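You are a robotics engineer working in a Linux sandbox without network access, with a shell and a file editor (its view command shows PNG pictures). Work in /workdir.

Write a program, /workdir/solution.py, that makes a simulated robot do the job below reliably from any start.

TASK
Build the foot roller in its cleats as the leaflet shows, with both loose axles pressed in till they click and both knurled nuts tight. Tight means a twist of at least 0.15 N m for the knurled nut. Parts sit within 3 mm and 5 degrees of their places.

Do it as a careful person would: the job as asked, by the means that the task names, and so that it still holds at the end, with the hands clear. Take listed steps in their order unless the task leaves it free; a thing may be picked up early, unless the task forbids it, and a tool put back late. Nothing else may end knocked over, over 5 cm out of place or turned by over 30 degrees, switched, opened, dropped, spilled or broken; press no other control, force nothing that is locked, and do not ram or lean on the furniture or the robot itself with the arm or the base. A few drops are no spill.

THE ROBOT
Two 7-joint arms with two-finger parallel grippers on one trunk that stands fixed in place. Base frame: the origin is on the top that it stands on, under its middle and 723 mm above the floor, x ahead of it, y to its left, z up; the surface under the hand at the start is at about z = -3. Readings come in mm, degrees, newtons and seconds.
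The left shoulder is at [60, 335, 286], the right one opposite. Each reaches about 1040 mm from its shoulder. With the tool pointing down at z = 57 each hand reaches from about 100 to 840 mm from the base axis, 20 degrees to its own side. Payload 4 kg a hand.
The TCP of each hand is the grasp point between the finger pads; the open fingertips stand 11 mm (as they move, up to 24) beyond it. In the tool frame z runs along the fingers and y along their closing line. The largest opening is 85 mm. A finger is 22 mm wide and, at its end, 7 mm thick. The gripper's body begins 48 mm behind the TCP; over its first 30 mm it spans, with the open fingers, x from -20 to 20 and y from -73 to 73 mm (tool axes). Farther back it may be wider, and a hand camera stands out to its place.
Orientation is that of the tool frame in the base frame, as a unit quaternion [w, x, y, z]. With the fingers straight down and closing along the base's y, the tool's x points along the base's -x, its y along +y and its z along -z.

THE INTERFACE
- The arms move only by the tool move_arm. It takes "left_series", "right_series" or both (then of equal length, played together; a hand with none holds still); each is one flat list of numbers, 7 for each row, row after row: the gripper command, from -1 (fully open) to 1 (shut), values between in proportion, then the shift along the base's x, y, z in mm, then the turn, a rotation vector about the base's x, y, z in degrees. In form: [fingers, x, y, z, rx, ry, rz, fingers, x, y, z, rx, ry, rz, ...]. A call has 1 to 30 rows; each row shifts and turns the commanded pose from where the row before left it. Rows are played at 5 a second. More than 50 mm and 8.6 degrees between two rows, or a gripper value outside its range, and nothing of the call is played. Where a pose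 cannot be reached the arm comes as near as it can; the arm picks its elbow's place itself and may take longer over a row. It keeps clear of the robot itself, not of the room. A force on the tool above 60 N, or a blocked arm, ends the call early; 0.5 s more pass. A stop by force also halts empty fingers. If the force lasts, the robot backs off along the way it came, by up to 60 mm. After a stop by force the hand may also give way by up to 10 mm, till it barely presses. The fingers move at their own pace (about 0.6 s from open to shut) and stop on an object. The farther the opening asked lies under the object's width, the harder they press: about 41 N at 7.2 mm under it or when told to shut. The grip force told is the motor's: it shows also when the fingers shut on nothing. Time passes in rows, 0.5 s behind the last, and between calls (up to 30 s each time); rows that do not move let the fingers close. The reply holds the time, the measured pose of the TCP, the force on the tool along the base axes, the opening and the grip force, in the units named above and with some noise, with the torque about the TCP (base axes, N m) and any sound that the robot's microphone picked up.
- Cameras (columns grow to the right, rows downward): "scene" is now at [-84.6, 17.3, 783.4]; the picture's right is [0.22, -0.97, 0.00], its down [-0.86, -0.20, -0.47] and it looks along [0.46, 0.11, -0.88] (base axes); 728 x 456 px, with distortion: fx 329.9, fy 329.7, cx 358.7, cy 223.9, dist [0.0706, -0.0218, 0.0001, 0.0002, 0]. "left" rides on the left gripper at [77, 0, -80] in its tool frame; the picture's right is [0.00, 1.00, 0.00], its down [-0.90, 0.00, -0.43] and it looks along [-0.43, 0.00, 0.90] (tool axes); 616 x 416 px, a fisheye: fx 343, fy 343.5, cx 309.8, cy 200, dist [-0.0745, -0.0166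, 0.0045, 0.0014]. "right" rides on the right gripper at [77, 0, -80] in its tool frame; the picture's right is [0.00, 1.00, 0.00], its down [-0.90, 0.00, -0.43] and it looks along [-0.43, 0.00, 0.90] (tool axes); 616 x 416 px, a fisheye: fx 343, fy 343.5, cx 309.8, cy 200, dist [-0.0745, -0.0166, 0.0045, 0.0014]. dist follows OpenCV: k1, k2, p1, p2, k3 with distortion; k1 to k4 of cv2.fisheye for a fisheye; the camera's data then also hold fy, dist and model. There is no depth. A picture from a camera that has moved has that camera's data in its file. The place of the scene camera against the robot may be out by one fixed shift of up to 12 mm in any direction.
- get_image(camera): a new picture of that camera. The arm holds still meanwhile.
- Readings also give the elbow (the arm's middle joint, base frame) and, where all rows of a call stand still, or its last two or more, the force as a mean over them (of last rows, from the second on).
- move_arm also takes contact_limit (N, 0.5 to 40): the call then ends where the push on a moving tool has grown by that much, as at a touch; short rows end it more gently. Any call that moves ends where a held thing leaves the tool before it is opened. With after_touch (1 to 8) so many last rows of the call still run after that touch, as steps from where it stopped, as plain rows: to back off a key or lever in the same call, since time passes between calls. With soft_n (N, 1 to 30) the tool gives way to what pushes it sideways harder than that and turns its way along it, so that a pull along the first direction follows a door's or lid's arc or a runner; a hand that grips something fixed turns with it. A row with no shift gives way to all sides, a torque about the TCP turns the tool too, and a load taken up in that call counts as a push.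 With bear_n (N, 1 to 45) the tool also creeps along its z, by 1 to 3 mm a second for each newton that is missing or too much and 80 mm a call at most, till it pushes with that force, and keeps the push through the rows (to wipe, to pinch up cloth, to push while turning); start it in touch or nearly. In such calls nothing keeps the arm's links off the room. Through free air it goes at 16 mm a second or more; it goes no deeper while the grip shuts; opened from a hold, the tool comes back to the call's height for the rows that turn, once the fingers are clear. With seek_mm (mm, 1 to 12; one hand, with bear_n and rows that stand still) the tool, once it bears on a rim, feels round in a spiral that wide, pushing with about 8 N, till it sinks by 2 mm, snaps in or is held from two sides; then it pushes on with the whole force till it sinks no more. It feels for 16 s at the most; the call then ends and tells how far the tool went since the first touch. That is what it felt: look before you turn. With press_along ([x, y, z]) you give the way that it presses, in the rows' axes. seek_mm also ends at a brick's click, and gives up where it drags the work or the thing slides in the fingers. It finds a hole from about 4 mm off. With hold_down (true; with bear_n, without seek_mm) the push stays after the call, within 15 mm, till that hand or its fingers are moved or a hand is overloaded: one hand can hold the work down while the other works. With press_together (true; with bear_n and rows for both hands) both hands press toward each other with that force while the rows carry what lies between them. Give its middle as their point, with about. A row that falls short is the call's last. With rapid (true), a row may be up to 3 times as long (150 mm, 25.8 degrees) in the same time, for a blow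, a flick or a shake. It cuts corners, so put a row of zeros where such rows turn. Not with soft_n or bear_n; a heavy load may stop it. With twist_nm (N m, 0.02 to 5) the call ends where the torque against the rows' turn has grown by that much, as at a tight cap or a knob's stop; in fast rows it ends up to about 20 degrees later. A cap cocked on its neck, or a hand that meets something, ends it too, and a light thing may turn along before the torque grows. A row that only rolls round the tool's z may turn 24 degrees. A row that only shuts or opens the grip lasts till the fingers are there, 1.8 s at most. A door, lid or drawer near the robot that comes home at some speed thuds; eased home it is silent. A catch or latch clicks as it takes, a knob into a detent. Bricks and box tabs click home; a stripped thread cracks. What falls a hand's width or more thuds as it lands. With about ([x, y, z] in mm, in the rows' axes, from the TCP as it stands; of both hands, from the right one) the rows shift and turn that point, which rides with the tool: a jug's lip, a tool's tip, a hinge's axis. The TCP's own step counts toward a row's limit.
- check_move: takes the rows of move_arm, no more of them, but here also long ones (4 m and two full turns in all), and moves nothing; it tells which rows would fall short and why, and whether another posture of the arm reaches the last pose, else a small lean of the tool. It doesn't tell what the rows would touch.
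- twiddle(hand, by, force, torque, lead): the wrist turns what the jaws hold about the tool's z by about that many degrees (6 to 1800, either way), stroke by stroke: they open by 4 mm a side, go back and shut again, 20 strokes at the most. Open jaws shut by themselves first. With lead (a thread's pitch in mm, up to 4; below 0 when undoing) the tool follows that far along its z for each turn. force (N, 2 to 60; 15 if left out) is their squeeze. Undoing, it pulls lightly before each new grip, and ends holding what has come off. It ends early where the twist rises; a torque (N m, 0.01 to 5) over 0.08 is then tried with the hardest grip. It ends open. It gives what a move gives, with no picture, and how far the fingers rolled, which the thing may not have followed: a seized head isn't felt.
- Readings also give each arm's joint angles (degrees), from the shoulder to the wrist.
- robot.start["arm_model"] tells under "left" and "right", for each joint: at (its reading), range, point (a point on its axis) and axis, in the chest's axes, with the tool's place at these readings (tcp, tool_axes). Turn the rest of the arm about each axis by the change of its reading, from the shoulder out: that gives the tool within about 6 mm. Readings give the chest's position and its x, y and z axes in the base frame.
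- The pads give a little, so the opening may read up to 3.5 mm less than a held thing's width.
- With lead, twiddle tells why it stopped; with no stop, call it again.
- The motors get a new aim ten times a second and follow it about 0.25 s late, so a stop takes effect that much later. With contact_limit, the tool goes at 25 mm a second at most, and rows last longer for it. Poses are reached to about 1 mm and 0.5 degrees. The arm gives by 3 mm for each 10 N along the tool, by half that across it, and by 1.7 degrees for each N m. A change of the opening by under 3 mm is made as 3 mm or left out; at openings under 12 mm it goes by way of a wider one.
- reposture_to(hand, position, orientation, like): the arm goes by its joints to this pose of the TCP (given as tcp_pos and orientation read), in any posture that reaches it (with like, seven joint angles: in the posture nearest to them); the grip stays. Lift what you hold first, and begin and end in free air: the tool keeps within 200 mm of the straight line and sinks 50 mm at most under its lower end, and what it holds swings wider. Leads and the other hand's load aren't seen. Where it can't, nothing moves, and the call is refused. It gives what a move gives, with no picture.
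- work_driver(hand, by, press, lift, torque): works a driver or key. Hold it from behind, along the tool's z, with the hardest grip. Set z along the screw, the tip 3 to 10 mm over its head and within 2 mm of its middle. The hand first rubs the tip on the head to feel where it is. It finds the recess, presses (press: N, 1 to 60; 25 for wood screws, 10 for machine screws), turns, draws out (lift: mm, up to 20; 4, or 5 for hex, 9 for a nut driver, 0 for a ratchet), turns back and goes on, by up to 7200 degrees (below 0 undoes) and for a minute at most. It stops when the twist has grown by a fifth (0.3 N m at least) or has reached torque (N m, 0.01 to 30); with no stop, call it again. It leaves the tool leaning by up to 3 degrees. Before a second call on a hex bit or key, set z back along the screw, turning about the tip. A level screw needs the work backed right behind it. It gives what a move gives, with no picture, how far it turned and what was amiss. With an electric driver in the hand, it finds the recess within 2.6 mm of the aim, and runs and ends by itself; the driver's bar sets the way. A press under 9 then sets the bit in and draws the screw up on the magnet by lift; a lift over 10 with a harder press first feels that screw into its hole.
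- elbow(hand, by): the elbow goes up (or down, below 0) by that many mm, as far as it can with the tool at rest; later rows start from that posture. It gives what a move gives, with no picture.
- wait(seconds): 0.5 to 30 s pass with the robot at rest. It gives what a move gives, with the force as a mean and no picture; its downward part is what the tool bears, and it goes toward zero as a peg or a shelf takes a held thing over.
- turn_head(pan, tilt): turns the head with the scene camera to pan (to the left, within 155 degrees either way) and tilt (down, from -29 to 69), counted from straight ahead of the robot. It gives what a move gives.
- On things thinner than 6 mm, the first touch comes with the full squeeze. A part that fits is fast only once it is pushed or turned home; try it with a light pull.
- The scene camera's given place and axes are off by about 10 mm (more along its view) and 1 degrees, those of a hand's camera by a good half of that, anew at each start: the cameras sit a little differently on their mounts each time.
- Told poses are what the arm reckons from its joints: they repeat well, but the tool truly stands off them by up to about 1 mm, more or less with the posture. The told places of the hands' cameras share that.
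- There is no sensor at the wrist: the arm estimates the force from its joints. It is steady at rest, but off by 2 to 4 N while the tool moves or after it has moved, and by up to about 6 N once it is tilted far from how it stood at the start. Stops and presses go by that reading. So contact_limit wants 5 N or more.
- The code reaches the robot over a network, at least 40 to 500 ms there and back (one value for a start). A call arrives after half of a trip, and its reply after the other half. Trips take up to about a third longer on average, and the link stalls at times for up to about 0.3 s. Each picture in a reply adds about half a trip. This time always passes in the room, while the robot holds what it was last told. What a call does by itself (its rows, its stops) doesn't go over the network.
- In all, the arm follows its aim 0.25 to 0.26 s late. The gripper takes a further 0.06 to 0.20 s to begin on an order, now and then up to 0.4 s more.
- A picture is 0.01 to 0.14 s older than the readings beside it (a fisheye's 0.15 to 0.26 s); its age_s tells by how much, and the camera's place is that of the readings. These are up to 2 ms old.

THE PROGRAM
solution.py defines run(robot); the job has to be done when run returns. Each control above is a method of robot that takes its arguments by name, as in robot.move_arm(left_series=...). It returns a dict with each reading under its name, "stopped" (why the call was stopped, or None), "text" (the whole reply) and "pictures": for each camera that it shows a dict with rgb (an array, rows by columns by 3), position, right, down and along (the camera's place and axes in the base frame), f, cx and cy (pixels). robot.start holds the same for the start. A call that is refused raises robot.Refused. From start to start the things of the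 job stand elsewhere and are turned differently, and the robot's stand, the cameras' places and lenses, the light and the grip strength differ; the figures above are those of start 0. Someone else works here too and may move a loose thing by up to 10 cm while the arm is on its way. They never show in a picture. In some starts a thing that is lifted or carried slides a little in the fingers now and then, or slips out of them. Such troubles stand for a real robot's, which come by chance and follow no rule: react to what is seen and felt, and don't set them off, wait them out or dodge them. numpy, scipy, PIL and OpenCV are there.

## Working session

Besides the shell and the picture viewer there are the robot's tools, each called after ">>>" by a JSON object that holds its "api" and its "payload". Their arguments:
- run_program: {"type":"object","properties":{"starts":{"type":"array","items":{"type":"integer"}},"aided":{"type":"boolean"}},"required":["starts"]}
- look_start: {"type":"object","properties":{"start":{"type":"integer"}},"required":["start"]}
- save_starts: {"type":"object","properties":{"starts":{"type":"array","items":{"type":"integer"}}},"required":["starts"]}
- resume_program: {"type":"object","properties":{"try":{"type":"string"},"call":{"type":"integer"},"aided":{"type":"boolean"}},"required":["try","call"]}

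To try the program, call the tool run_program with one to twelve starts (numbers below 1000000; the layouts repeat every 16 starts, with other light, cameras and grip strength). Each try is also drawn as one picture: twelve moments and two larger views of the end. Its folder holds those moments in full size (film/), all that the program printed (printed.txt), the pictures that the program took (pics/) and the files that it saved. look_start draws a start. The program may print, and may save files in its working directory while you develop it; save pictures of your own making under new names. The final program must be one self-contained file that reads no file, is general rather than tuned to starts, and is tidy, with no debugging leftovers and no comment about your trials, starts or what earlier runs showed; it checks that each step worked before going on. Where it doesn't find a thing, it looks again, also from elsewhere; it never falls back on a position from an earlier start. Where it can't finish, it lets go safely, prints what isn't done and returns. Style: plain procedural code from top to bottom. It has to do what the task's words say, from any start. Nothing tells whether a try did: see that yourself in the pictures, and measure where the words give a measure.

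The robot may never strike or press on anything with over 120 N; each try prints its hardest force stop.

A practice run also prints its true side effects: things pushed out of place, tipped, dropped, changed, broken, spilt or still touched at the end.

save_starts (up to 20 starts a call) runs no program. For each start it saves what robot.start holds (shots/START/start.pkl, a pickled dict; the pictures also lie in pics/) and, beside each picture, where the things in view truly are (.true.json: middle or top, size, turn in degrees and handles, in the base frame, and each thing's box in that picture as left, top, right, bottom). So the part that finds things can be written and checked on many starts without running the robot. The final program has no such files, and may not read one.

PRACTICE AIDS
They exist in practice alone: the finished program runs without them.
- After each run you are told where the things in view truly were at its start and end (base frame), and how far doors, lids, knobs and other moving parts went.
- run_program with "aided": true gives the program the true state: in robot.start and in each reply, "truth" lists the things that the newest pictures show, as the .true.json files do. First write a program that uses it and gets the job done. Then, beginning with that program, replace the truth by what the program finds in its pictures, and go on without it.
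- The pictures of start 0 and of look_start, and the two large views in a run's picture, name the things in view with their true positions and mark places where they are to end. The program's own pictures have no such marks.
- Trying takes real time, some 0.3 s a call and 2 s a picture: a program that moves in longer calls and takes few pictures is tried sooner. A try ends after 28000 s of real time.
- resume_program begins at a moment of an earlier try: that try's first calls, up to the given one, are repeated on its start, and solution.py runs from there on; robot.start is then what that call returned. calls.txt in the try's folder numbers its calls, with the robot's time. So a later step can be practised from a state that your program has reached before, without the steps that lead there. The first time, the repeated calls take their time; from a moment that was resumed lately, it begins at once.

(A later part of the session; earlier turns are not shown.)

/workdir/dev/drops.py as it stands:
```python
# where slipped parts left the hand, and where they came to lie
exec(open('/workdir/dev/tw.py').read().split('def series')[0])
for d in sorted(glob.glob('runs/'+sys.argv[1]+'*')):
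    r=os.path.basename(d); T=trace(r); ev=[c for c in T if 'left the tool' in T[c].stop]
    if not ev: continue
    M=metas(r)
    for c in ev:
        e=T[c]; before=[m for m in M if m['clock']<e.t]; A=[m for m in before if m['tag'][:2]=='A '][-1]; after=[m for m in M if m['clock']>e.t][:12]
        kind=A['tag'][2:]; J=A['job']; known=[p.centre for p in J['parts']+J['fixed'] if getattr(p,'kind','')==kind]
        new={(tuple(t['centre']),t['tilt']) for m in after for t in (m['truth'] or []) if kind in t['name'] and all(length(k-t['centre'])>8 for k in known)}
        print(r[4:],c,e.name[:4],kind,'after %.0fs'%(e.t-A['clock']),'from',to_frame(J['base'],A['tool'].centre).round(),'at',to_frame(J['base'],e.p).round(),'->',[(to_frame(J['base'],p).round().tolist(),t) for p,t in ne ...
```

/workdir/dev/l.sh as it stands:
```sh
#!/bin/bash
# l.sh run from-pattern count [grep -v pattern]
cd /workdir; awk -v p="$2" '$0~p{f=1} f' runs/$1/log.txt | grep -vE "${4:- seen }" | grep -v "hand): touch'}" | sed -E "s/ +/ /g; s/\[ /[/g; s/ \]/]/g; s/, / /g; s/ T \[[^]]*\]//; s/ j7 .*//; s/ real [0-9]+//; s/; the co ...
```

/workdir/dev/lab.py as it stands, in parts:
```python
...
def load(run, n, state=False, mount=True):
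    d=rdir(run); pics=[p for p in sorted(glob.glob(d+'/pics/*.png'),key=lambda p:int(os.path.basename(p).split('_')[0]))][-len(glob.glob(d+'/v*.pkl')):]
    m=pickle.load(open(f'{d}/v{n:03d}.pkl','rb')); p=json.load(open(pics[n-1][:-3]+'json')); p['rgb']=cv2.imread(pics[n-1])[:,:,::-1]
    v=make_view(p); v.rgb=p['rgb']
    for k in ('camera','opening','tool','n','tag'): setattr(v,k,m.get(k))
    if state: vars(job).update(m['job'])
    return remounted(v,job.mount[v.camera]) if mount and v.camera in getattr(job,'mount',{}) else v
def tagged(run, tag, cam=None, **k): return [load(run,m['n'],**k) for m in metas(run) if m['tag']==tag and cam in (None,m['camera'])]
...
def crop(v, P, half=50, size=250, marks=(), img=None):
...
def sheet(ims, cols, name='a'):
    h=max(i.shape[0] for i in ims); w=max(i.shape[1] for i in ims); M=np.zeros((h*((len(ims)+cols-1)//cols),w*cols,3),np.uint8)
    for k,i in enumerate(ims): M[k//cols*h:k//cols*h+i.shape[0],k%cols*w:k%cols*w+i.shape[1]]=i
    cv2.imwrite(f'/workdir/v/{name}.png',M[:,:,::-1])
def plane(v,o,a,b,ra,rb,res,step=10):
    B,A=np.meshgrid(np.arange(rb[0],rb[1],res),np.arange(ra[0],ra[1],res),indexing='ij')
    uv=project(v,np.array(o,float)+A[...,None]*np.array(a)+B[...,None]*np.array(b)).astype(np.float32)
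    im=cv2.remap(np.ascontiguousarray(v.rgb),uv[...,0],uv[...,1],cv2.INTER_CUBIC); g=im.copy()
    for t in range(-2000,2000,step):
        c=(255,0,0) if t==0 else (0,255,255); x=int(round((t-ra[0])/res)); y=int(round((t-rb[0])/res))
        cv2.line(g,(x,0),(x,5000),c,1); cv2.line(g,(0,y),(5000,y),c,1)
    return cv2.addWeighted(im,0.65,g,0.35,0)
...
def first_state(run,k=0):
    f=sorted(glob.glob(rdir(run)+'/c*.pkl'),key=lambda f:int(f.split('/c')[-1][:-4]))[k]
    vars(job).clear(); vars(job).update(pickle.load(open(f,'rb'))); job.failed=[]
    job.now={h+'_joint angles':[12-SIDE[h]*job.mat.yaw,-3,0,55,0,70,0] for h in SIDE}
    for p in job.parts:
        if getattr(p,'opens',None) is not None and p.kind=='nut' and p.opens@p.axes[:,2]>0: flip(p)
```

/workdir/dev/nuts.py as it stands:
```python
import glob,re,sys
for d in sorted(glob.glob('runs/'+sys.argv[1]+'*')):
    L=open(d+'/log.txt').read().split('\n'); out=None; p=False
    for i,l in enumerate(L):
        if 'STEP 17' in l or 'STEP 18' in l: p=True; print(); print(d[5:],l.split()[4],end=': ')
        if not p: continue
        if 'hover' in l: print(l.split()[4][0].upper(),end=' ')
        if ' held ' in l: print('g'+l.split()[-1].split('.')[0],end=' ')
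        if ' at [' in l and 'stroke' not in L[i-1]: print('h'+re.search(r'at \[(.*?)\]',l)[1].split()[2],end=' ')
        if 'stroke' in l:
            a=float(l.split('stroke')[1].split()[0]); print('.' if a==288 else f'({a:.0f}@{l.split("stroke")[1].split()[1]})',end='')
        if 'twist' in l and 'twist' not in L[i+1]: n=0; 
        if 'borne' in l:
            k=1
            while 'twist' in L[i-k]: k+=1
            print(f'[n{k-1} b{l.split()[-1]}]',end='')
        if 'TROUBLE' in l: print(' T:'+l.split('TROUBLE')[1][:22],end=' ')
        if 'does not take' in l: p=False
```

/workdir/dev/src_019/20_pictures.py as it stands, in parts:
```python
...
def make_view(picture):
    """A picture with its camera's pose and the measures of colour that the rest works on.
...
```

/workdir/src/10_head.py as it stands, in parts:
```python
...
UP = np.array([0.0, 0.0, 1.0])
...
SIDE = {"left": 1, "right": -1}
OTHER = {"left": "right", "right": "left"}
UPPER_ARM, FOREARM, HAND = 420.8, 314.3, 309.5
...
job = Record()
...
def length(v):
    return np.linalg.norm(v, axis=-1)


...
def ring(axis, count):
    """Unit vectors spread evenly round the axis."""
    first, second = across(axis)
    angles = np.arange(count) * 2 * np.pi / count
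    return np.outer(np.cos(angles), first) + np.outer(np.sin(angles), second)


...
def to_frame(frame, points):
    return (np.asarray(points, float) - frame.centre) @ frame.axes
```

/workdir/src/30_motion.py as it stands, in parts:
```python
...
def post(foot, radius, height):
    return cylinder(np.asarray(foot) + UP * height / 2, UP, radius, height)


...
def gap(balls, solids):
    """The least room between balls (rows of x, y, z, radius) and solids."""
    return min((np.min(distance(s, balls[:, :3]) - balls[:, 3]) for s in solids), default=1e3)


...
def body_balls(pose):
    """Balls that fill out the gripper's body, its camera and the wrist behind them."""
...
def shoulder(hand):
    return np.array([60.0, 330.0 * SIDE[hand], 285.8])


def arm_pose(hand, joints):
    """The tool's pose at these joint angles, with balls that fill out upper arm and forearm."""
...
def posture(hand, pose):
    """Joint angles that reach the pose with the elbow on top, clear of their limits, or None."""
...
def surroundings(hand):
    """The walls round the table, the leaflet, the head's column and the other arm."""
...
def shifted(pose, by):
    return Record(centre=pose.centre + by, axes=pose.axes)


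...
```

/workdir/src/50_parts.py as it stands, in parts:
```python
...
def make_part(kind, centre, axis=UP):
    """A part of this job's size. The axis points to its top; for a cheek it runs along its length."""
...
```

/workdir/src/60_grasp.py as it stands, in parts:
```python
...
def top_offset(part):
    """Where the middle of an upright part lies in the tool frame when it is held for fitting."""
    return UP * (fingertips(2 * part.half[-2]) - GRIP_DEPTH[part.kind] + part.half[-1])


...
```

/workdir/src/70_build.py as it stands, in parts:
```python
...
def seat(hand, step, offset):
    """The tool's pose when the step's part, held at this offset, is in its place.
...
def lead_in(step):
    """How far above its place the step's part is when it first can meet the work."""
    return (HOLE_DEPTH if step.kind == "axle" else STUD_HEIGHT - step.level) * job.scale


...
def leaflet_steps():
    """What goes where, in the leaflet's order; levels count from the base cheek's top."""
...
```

View /workdir/shots/11/pics/000_scene.png

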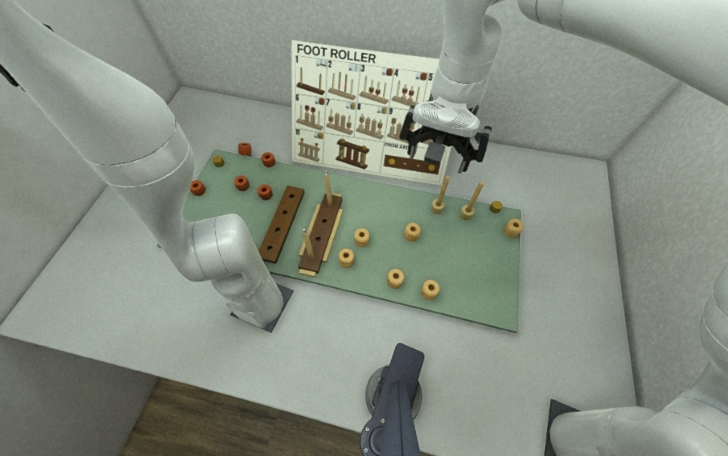

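```bash
cd /workdir && cat > dev/x1.py <<'E'
exec(open('/workdir/dev/lab.py').read())
def raw(hand,pose):
    reach = pose.centre - HAND * pose.axes[:, 2] - shoulder(hand)
    cosine = (reach @ reach - UPPER_ARM**2 - FOREARM**2) / (2 * UPPER_ARM * FOREARM)
    return round(np.degrees(np.arccos(np.clip(cosine, -1, 1)))), round(length(reach[:2]))
for run in ('020_start11','020_start13'):
    first_state(run); print(run, job.base.centre, job.mat.yaw)
    for s in leaflet_steps():
        if s.place>=0: continue
        for hand in SIDE:
            home = seat(hand, s, top_offset(make_part(s.kind, job.base.centre)))
            out=[]
            for up in (max(lead_in(s) - 90, 0), lead_in(s) + 30):
                p=shifted(home,up*UP); j=posture(hand,p)
                if j is None: out.append(('none',raw(hand,p)))
                else:
                    pose=arm_pose(hand,j); balls=np.vstack([pose.balls,body_balls(pose)])
                    out.append((j.round(),[round(gap(balls,[x])) for x in surroundings(hand)[3:]+[post(shoulder(OTHER[hand]), 60, 470)]]))
            if s.kind in('grooved','nut','axle') : print(s.kind,s.level,hand,home.centre.round(),out)
st=pickle.load(open('shots/11/start.pkl','rb')); print([(j['range']) for j in st['arm_model']['left']['joints']] if 'joints' in st['arm_model']['left'] else st['arm_model']['left'])
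E
python3 dev/x1.py; for s in 11 27 43 59 13 29 45; do python3 - <<E
import json
for t in json.load(open('/workdir/shots/$s/pics/000_scene.true.json'))['things']:
    if 'frame' in t['name'] or 'cheek' in t['name'] or 'base' in t['name']: print($s,t['name'],t['centre'])
E
done
```

```text
020_start11 [271.51 283.98  14.45] 8.419082220058648
axle -12 left [246. 280. 104.] [('none', (147, 193)), ('none', (143, 193))]
axle -12 right [246. 280. 104.] [(array([ 73.,  55.,   0.,  56.,  -0.,  69., -65.]), [220, 19, 82, 87, 232, 284, 77]), (array([ 73.,  53.,   0.,  53.,  -0.,  74., -65.]), [241, 19, 82, 89, 209, 252, 77])]
grooved 0.0 left [196. 273.  62.] [('none', (154, 147)), (array([ 23., -17.,   0., 137.,   0.,  61., -31.]), [324, 201, 522, 513, 517, 430, 502])]
grooved 0.0 right [196. 273.  62.] [(array([ 77.,  52.,   0.,  63.,  -0.,  65., -69.]), [263, -3, 40, 42, 210, 308, 32]), (array([ 77.,  47.,   0.,  51.,  -0.,  82., -69.]), [323, -4, 41, 48, 129, 214, 32])]
grooved 36.0 left [196. 273.  97.] [('none', (154, 147)), (array([ 23., -17.,   0., 137.,   0.,  61., -31.]), [324, 201, 522, 513, 517, 430, 502])]
grooved 36.0 right [196. 273.  97.] [(array([ 77.,  52.,   0.,  63.,  -0.,  65., -69.]), [263, -3, 40, 42, 210, 308, 32]), (array([ 77.,  47.,   0.,  51.,  -0.,  82., -69.]), [323, -4, 41, 48, 129, 214, 32])]
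grooved 72.0 left [196. 273. 132.] [('none', (150, 147)), (array([ 23., -17.,   0., 137.,   0.,  61., -31.]), [324, 201, 522, 513, 517, 430, 502])]
grooved 72.0 right [196. 273. 132.] [(array([ 77.,  50.,   0.,  61.,  -0.,  69., -69.]), [278, -4, 41, 43, 192, 287, 32]), (array([ 77.,  47.,   0.,  51.,  -0.,  82., -69.]), [323, -4, 41, 48, 129, 214, 32])]
nut 124 left [196. 273. 175.] [('none', (144, 147)), (array([  23.,  -17.,    0.,  138.,    0.,   58., -144.]), [376, 201, 515, 513, 521, 433, 502])]
nut 124 right [196. 273. 175.] [(array([ 77.,  48.,   0.,  57.,  -0.,  75., 144.]), [341, -4, 24, 45, 165, 254, 16]), (array([ 77.,  47.,   0.,  52.,  -0.,  81., 144.]), [361, -4, 24, 25, 135, 221, 16])]
020_start13 [308.74 251.57  20.92] 3.352745796442668
axle -12 left [284. 250. 109.] [(array([ 20.,  12.,   0., 140.,   0.,  28., -23.]), [218, 205, 514, 514, 498, 449, 506]), (array([ 20.,   5.,   0., 136.,   0.,  39., -23.]), [238, 205, 517, 515, 512, 435, 506])]
axle -12 right [283. 250. 109.] [(array([ 69.,  52.,   0.,  61.,  -0.,  67., -66.]), [218, 40, 126, 132, 253, 256, 121]), (array([ 69.,  50.,   0.,  58.,  -0.,  72., -66.]), [238, 40, 126, 134, 231, 225, 119])]
grooved 0.0 left [233. 247.  68.] [('none', (147, 192)), (array([ 26., -11.,   0., 132.,   0.,  59., -29.]), [321, 197, 507, 497, 503, 426, 487])]
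grooved 0.0 right [233. 247.  68.] [(array([ 73.,  50.,   0.,  67.,  -0.,  63., -70.]), [261, 18, 83, 86, 232, 280, 76]), (array([ 73.,  44.,   0.,  55.,  -0.,  81., -70.]), [321, 17, 83, 91, 153, 188, 75])]
grooved 36.0 left [233. 247. 103.] [('none', (147, 192)), (array([ 26., -11.,   0., 132.,   0.,  59., -29.]), [321, 197, 507, 497, 503, 426, 487])]
grooved 36.0 right [233. 247. 103.] [(array([ 73.,  50.,   0.,  67.,  -0.,  63., -70.]), [261, 18, 83, 86, 232, 280, 76]), (array([ 73.,  44.,   0.,  55.,  -0.,  81., -70.]), [321, 17, 83, 91, 153, 188, 75])]
grooved 72.0 left [233. 247. 138.] [('none', (144, 192)), (array([ 26., -11.,   0., 132.,   0.,  59., -29.]), [321, 197, 507, 497, 503, 426, 487])]
grooved 72.0 right [233. 247. 138.] [(array([ 73.,  48.,   0.,  65.,  -0.,  67., -70.]), [276, 17, 83, 88, 215, 260, 76]), (array([ 73.,  44.,   0.,  55.,  -0.,  81., -70.]), [321, 17, 83, 91, 153, 188, 75])]
nut 124 left [233. 247. 180.] [(array([  26.,   -5.,    0.,  138.,    0.,   47., -144.]), [354, 196, 501, 496, 519, 445, 487]), (array([  26.,  -10.,    0.,  133.,    0.,   57., -144.]), [373, 196, 501, 497, 507, 429, 487])]
nut 124 right [233. 247. 180.] [(array([ 73.,  46.,   0.,  61.,  -0.,  73., 144.]), [339, 17, 64, 76, 189, 228, 56]), (array([ 73.,  44.,   0.,  56.,  -0.,  79., 144.]), [359, 17, 64, 65, 159, 195, 56])]
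{'at': [-38.15, 5.5, 38.05, 95.25, -3.44, 80.45, -103.35], 'range': [[-175.0, 175.0], [-126.0, 126.0], [-175.0, 175.0], [2.0, 145.0], [-175.0, 175.0], [-117.0, 117.0], [-175.0, 175.0]], 'point': [[60.0, 330.0, -128.3], [56.7, 334.2, 0.0], [68.6, 351.7, 209.4], [90.7, 362.6, 418.5], [144.3, 561.1, 383.5], [168.6, 662.7, 365.8], [168.8, 662.6, 198.4]], 'axis': [[0.0, 0.0, -1.0], [-0.6177, 0.7864, 0.0], [0.0754, 0.0592, 0.9954], [-0.9689, 0.2403, 0.0591], [0.2278, 0.9594, -0.1662], [-0.973, 0.231, 0.0], [-0.0001, -0.0003, -1.0]], 'slides': [False, False, False, False, False, False, False], 'tcp': [168.7, 662.5, 56.3], 'tool_axes': [[-1.0, 0.0002, 0.0001], [0.0002, 1.0, -0.0003], [-0.0001, -0.0003, -1.0]]}
11 drilled cheek [256.0, 385.0, 15.0]
27 drilled cheek [256.0, 385.0, 15.0]
43 drilled cheek [256.0, 385.0, 15.0]
59 drilled cheek [256.0, 385.0, 15.0]
13 drilled cheek [380.0, 482.0, 21.0]
29 drilled cheek [380.0, 482.0, 21.0]
45 drilled cheek [380.0, 482.0, 21.0]
```

```bash
cd /workdir && cat > dev/x1.py <<'E'
exec(open('/workdir/dev/lab.py').read())
ims=[]
for s in (0,11,5,7,2,13):
    st=pickle.load(open(f'shots/{s}/start.pkl','rb')); v=make_view(st['pictures']['scene']); v.rgb=st['pictures']['scene']['rgb']
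    print(s,v.centre,st['head pan, tilt'])
    marks=[(np.array([15,0,z])+65*ring(UP,40),c) for z,c in ((0,(255,0,0)),(300,(0,255,0)),(545,(0,0,255)))]
    ims.append(crop(v,(364,330),170,420,marks))
sheet(ims,3)
E
python3 dev/x1.py
```

```text
0 [-84.6  17.3 783.4] [12.9, 61.8]
11 [-85.5  30.9 786.3] [22.5, 59.7]
5 [-86.2  23.8 783.6] [17.9, 61.7]
7 [-87.9  15.8 780.5] [12.3, 64.0]
2 [-81.4   5.2 784.7] [3.8, 60.9]
13 [-101.5   42.9  779.5] [36.2, 64.8]
```

View /workdir/v/a.png

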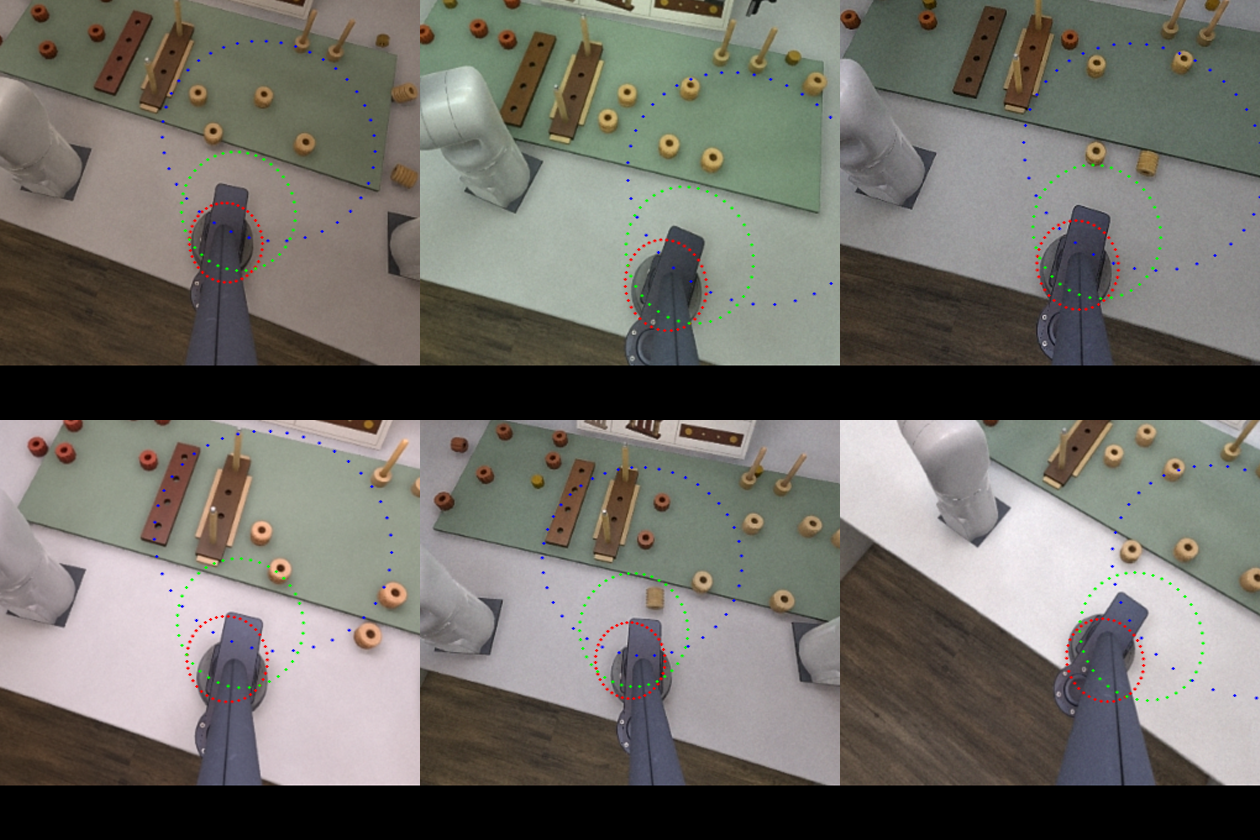

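```bash
cd /workdir && python3 dev/nuts.py 020; python3 dev/nuts.py 019;  python3 dev/nuts.py 018; echo; python3 dev/tw.py 020_start9:3 020_start14:4 020_start15:4 020_start16:4 020_start7:4 | cut -c1-200
```

```text
020_start10 17: R g71 h7.28 ..(288@2.0).(38@3.0)[n14 b0.01]...(5@6.13)[n14 b0.03](19@6.15)[n14 b0.02].(85@7.22)[n14 b0.24](7@7.51)[n14 b0.22](7@7.53)[n14 b0.13] T: the nut does not take 
020_start13 17: L g39 gtool'} gone)  T: the left arm was stop L g39 L g39 gtool'} gone)  T: the left arm was stop L  T: the nut is not where  L g38 gtool'} gone)  T: the left arm was stop L g38 h7.13 .(68@1.0)....(23@5.0)[n14 b0.02]..(7@7.08)[n13 b0.56]
020_start13 18:  T: no nut is to be had  T: no nut is to be had  T: no nut is to be had  T: no nut is to be had  T: no nut is to be had  T: no nut is to be had 
020_start14 17: L g52 L L L L L L  T: no nut is to be had R g52 R g52 R g52 h9.36 ........(185@8.0)[n14 b0.48]
020_start14 18: L g52 L L g53 L g52 gtool'} gone)  T: the left arm was stop L g53 L g53 L g52 h8.86 ...(249@3.0)[n14 b0.02].(191@4.87)[n14 b0.01].(152@6.53)[n14 b0.0].(136@8.06)[n14 b0.1](2@8.53)[n14 b0.66]
020_start15 17: L g33 h5.97 (171@0.0)..(99@2.0).(27@3.0)[n14 b0.01]...(109@6.09)[n14 b0.09](8@6.47)[n14 b0.54]
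020_start15 18: R g33 R g33 h6.54 ..(40@2.0)(288@2.0)..(28@4.0)[n14 b0.0]..(83@6.1)[n14 b0.13](26@6.39)[n10 b0.61]
020_start16 17: L g43 h6.94 .(218@1.0)......(178@7.0)[n7 b0.34]
020_start16 18: L g44 L L L L L L g44  T: no nut is to be had R g43 R g43 h7.6 ..(24@2.0)..(8@4.0)[n14 b0.03](19@4.03)[n14 b-0.05](100@4.09)[n14 b0.0](187@4.44)[n14 b0.03](41@5.09)[n14 b0.02]..(62@7.23)[n14 b0.25](3@7.44)[n2 b0.26]
020_start7 17: R g59 h7.4 ........(5@8.0)[n14 b0.12](20@8.02)[n14 b0.36]
020_start7 18: L g59 L g59 h8.2 ..(169@2.0)..(97@4.0)[n14 b0.01].(134@5.34)[n14 b0.0].(97@6.8)[n14 b0.01](109@7.14)[n14 b-0.01](67@7.52)[n14 b0.17](4@7.75)[n14 b0.05](33@7.76)[n14 b0.13] T: the nut does not take 
020_start8 17: R g56 h8.7 ...(61@3.0)[n14 b0.02].....(201@8.21)[n14 b0.17](4@8.91)[n14 b0.19](1@8.92)[n14 b0.16](4@8.93)[n14 b0.17](5@8.94)[n14 b0.13] T: the nut does not take 
020_start9 17: L g56 h6.61 (6@0.0)......(163@6.0)[n11 b0.38]
020_start9 18:  T: no nut is to be had R g56 h6.76 ......(178@6.0)[n6 b0.6]
018_start1 17: R g84 h6.81 
018_start1 18: L g83 R g84 gtool'} gone)  T: the right arm was sto L g84 L g84 h7.37 
018_start2 17: L g97 h8.38 
018_start2 18: L g97 h7.98 
018_start3 17: R g96 h6.2 
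018_start3 18: R g96 L g96 h6.48 
018_start4 17: L g62 h8.17 
018_start4 18: L g63 h8.4 
start9 c479 j3=-26 T -7 -10 26 28 18 21 34 24 18 21 25 24 49 11 | yaw -0.2 1.4 3.4 5.4 7.4 6.4 7.4 | w 26.4 26.8
start9 c570 j3=39 T -2 6 18 33 44 54 48 58 -2 | yaw 0.0 0.9 2.9 2.9 4.0 | w 26.4 26.4
start14 c839 j3=-47 T -19 -16 -15 -12 -10 -10 -7 -8 -4 -1 -2 -2 -3 -1 2 -5 -6 | yaw -0.4 1.8 3.9 6.1 8.0 9.3 9.4 9.3 | w 26.9 26.9
start14 c864 j3=-19 T 5 4 4 3 7 7 5 3 7 1 0 6 5 9 10 7 7 | yaw 0.0 2.1 3.9 6.0 8.5 9.7 9.7 9.7 | w 27.6 27.6
start14 c889 j3=-7 T -13 -8 3 1 2 1 6 8 8 0 -2 -4 5 2 -1 -2 -12 | yaw -0.0 1.5 3.8 5.7 7.9 9.3 9.3 9.3 | w 26.9 26.9
start14 c909 j3=88 T 6 14 23 21 20 17 18 20 18 10 14 20 23 36 48 59 -7 | yaw -0.1 1.9 4.0 5.8 7.8 9.6 8.6 9.6 | w 27.6 27.6
start15 c524 j3=92 T 4 2 18 23 14 12 10 4 6 11 12 12 33 44 50 56 2 | yaw -0.3 1.3 3.4 5.4 6.8 9.2 8.1 9.2 | w 25.5 25.5
start15 c595 j3=-53 T 9 10 18 19 10 4 2 7 10 9 11 13 6 11 15 15 15 | yaw -0.1 2.0 4.2 6.2 8.2 9.8 9.8 9.8 | w 26.0 26.0
start15 c625 j3=-11 T -11 3 12 5 6 1 0 13 14 18 21 21 19 19 18 23 10 | yaw -0.4 1.4 3.7 5.8 7.9 9.4 8.9 9.4 | w 26.5 26.5
start15 c641 j3=-58 T 16 13 22 35 34 37 30 21 23 32 63 69 8 | yaw -0.1 1.5 3.4 5.0 5.5 6.5 | w 26.0 26.0
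start16 c700 j3=29 T 9 19 32 33 25 13 19 15 32 25 20 30 26 17 20 12 9 | yaw -0.4 1.6 3.7 5.7 8.2 9.5 9.4 9.5 | w 26.7 26.7
start16 c720 j3=-36 T 8 11 24 13 10 19 19 14 13 15 13 18 19 19 20 24 22 | yaw -0.0 1.7 3.9 6.0 8.1 9.6 9.7 9.6 | w 26.7 26.7
start16 c750 j3=-26 T 10 21 29 2 26 38 23 13 15 15 21 24 30 35 39 37 12 | yaw -0.0 1.6 3.9 5.9 8.0 9.8 9.3 9.8 | w 26.5 26.5
start16 c758 j3=-71 T -16 -16 33 37 11 | yaw 0.0 1.0 0.7 1.0 | w 25.9 25.9
start7 c697 j3=26 T -26 -23 -24 -20 -23 -17 -15 -16 -19 -20 -20 -18 -18 -20 -18 -20 -19 | yaw 0.0 2.0 4.1 6.2 8.2 9.5 9.5 9.5 | w 26.9 26.9
start7 c717 j3=51 T -16 -5 8 9 8 8 11 8 11 8 7 9 8 2 8 8 -9 | yaw 0.0 1.8 3.9 5.9 8.0 9.7 9.1 9.7 | w 26.2 26.2
start7 c737 j3=97 T -19 -11 0 -7 -7 -4 -3 -1 0 1 3 4 -4 -4 -6 -6 -11 | yaw -0.1 1.7 3.8 6.2 8.0 9.4 9.4 9.4 | w 26.2 25.9
start7 c757 j3=78 T -28 -26 -4 -9 -5 -2 -3 0 -3 1 -1 0 6 6 4 -1 -14 | yaw -0.5 1.4 3.5 5.6 7.7 9.3 8.9 9.3 | w 26.2 26.2
```

```bash
cd /workdir && python3 dev/seen.py 018 020 | cut -c1-330 | head -60; dev/l.sh 020_start13 "STEP 18" 14 zzz; grep -h "seen nut" runs/020*/log.txt | sed -E 's/.*hue ([-0-9.]+) .*/\1/' | sort -n | awk '{a[NR]=$1} END{print a[1],a[int(NR*.05)],a[int(NR/2)],a[NR]}'
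```

```text
start12 24 grooved@[-142. -144.   -4.] tilt 0: grooved e=8 m=0.7 hue=0.04 tilt=21
start12 44 grooved@[-142. -144.   -4.] tilt 0: fluted e=4 m=0.78 hue=0.04 tilt=0
start16 24 fluted@[148. 348.   5.] tilt 0: fluted e=5 m=0.53 hue=0.02 tilt=20
start5 76 grooved@[-152. -156.   -3.] tilt 0: grooved e=6 m=0.72 hue=0.22 tilt=14
58 surveys
fluted [-0.29 -0.27 -0.25 -0.07  0.    0.01  0.03]
grooved [0.04 0.05 0.07 0.16 0.22 0.25 0.26]
[c743 v155] STEP 18 nut -78.0 124
[c743 v155] TROUBLE no nut is to be had
[c783 v167] seen nut [408.46 217.76 29.04] match 0.36 hue 0.29 tilt 12.71 [-0.17 0.14 0.98] [-0.88 0.02 -0.99 -0.53 -0.32 -0.51 -0.09 -0.48]
[c783 v167] TROUBLE no nut is to be had
[c822 v179] TROUBLE no nut is to be had
[c861 v191] poor nut [407.57 222.09 24.13] match 0.18 tilt 0.0
[c861 v191] TROUBLE no nut is to be had
[c901 v203] seen nut [408.44 217.77 25.91] match 0.38 hue 0.29 tilt 89.23 [-0.55 -0.83 -0.01] [0.86 0.55 1.36]
[c901 v203] TROUBLE no nut is to be had
[c940 v215] TROUBLE no nut is to be had
[c942 v215] DONE 1 left
0.13 0.22 0.29 0.41
```

```bash
cd /workdir && for d in runs/018* runs/020*; do echo "$d seeks: $(grep -c seek_mm $d/trace.txt) $(awk '/STEP 2 /{exit} / at \[/{print}' $d/log.txt | sed -E 's/.* at \[ *([-0-9.]+) +([-0-9.]+) +([-0-9.]+) *\].*/(\1 \2 \3)/' | tr '\n' ' ')"; done | cut -c1-220;  python3 dev/drops.py 020 | cut -c1-200 | head -30
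```

```text
runs/018_start1 seeks: 0 (-0.12 -0.42 1.47) (1.18 0.88 -2.83) (-0.05 -0.16 2.01) (1.05 1.24 -2.09) 
runs/018_start2 seeks: 0 (0.55 0.49 2.22) (0.95 1.19 0.22) (0.31 0.01 1.44) (1.01 1.61 0.04) 
runs/018_start3 seeks: 0 (0.11 -0.29 1.64) (0.71 1.21 -0.36) (0.34 0.06 2.53) (0.44 1.36 -0.37) 
runs/018_start4 seeks: 0 (0.17 0.19 1.58) (0.57 1.29 -0.02) (-0.07 -0.19 1.44) (0.43 1.21 0.04) 
runs/020_start10 seeks: 0 (0.3 -0.08 1.37) (0.2 0.22 -0.13) (0.02 0.16 0.98) (0.12 -0.14 -0.22) 
runs/020_start11 seeks: 1 (0.39 0.25 10.39) (0.99 2.25 -6.21) (0.11 0.35 1.51) (3.01 1.25 -7.29) 
runs/020_start12 seeks: 9 (0.03 0.4 1.9) (0.53 0.4 0.2) (0.29 0.14 1.75) (0.39 0.94 -0.15) 
runs/020_start13 seeks: 0 (-0.01 -0.41 1.21) (1.49 1.29 -4.49) (0.06 0.21 1.3) (0.76 1.21 -4.4) 
runs/020_start14 seeks: 1 (0.06 0.1 1.68) (0.56 -0.1 -7.62) (-0.33 0.47 10.33) (-0.23 0.37 -1.37) 
runs/020_start15 seeks: 0 (-0.02 -0.11 1.75) (1.38 0.69 -7.45) (0.14 0.22 2.02) (1.44 0.62 -7.68) 
runs/020_start16 seeks: 0 (0.45 0.05 2.47) (1.15 0.15 -7.73) (0.41 -0.11 2.34) (2.01 0.29 -8.16) 
runs/020_start5 seeks: 3 (0.29 -0.23 2.07) (1.79 0.87 -6.93) (0.14 -0.08 1.49) (1.24 0.62 -6.91) 
runs/020_start6 seeks: 0 (0.25 0.34 1.88) (1.35 0.44 -7.62) (0.23 -0.06 1.91) (1.33 0.24 -6.79) 
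runs/020_start7 seeks: 0 (-0.08 -0.16 2.08) (0.62 -0.16 -7.12) (0.05 0.22 2.23) (0.75 -0.18 -7.77) 
runs/020_start8 seeks: 0 (0.22 -0.41 1.62) (0.12 0.19 0.12) (-0.2 -0.2 2.03) (0.2 -0.2 0.43) 
runs/020_start9 seeks: 0 (-0.31 -0.21 1.38) (1.29 -0.01 -7.92) (0.21 0.1 1.33) (1.21 0.5 -8.47) 
start11 280 move fluted after 4s from [ 64. 230.  17.] at [ 64. 230.  70.] -> [([76.0, 201.0, 6.0], 180)]
start11 1038 move fluted after 2s from [ 36. 202.  22.] at [ 36. 202.  77.] -> []
start12 127 repo fluted after 4s from [ 78. -85.  24.] at [ 102. -158.  155.] -> [([89.0, -132.0, 5.0], 0)]
start12 447 repo grooved after 5s from [  25. -343.   31.] at [ 85. -40. 182.] -> [([86.0, -43.0, 9.0], 0), ([3.0, 111.0, 23.0], 90)]
start12 570 move grooved after 3s from [ 88. -48.  29.] at [  69. -113.   84.] -> [([73.0, 0.0, 9.0], 0), ([-73.0, 0.0, 9.0], 0), ([73.0, -89.0, 9.0], 0)]
start13 275 move fluted after 16s from [ 42. 392.   6.] at [-33. 330.  71.] -> [([-29.0, 329.0, 5.0], 180)]
start13 455 repo nut after 6s from [ 199. -349.   10.] at [153. -94. 170.] -> []
start13 519 repo nut after 7s from [-84. 324.  24.] at [ 13. 253. 110.] -> []
start13 615 repo nut after 6s from [-60. 297.  23.] at [ -4. 257.  98.] -> []
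start14 312 repo grooved after 6s from [  64. -174.   32.] at [  37. -231.  296.] -> [([38.0, -238.0, 9.0], 0)]
start14 698 repo nut after 5s from [ 59. 294.  19.] at [  6. 250.  55.] -> []
start5 173 repo fluted after 5s from [161. 292.  24.] at [ 44.  40. 162.] -> [([44.0, 50.0, 6.0], 0)]
start5 271 repo fluted after 4s from [151. 390.  11.] at [165. 272. 149.] -> [([164.0, 294.0, 6.0], 0)]
start5 594 repo cheek after 4s from [ 1. 97. 17.] at [ 38.  68. 189.] -> [([37.0, 68.0, 1.0], 0)]
```

```bash
cd /workdir && cat > dev/x1.py <<'E'
exec(open('/workdir/dev/lab.py').read())
run='020_start9'; first_state(run); print(job.scale, job.base.centre)
V=tagged(run,'cal'); b=job.base; ims=[]
for v in V: print(v.n, to_frame(b,v.centre).round())
for v in (V[1],V[2],V[0]):
    ims.append(plane(v,b.centre+2*UP,b.axes[:,0],b.axes[:,1],(-130,130),(-50,50),0.25))
sheet(ims,1)
E
python3 dev/x1.py
```

```text
0.9795225299000829 [347.48 101.06  13.93]
1 [148. -50. 292.]
2 [-142.  -26.  242.]
3 [-27. -90. 315.]
4 [ 79. 142. 316.]
5 [-48. 170. 243.]
6 [184.  -6. 291.]
13 [ 55. 138. 288.]
14 [-118.  -44.  240.]
15 [-87.  84. 311.]
16 [140. -32. 311.]
17 [  69. -144.  240.]
18 [ 79. 108. 288.]
```

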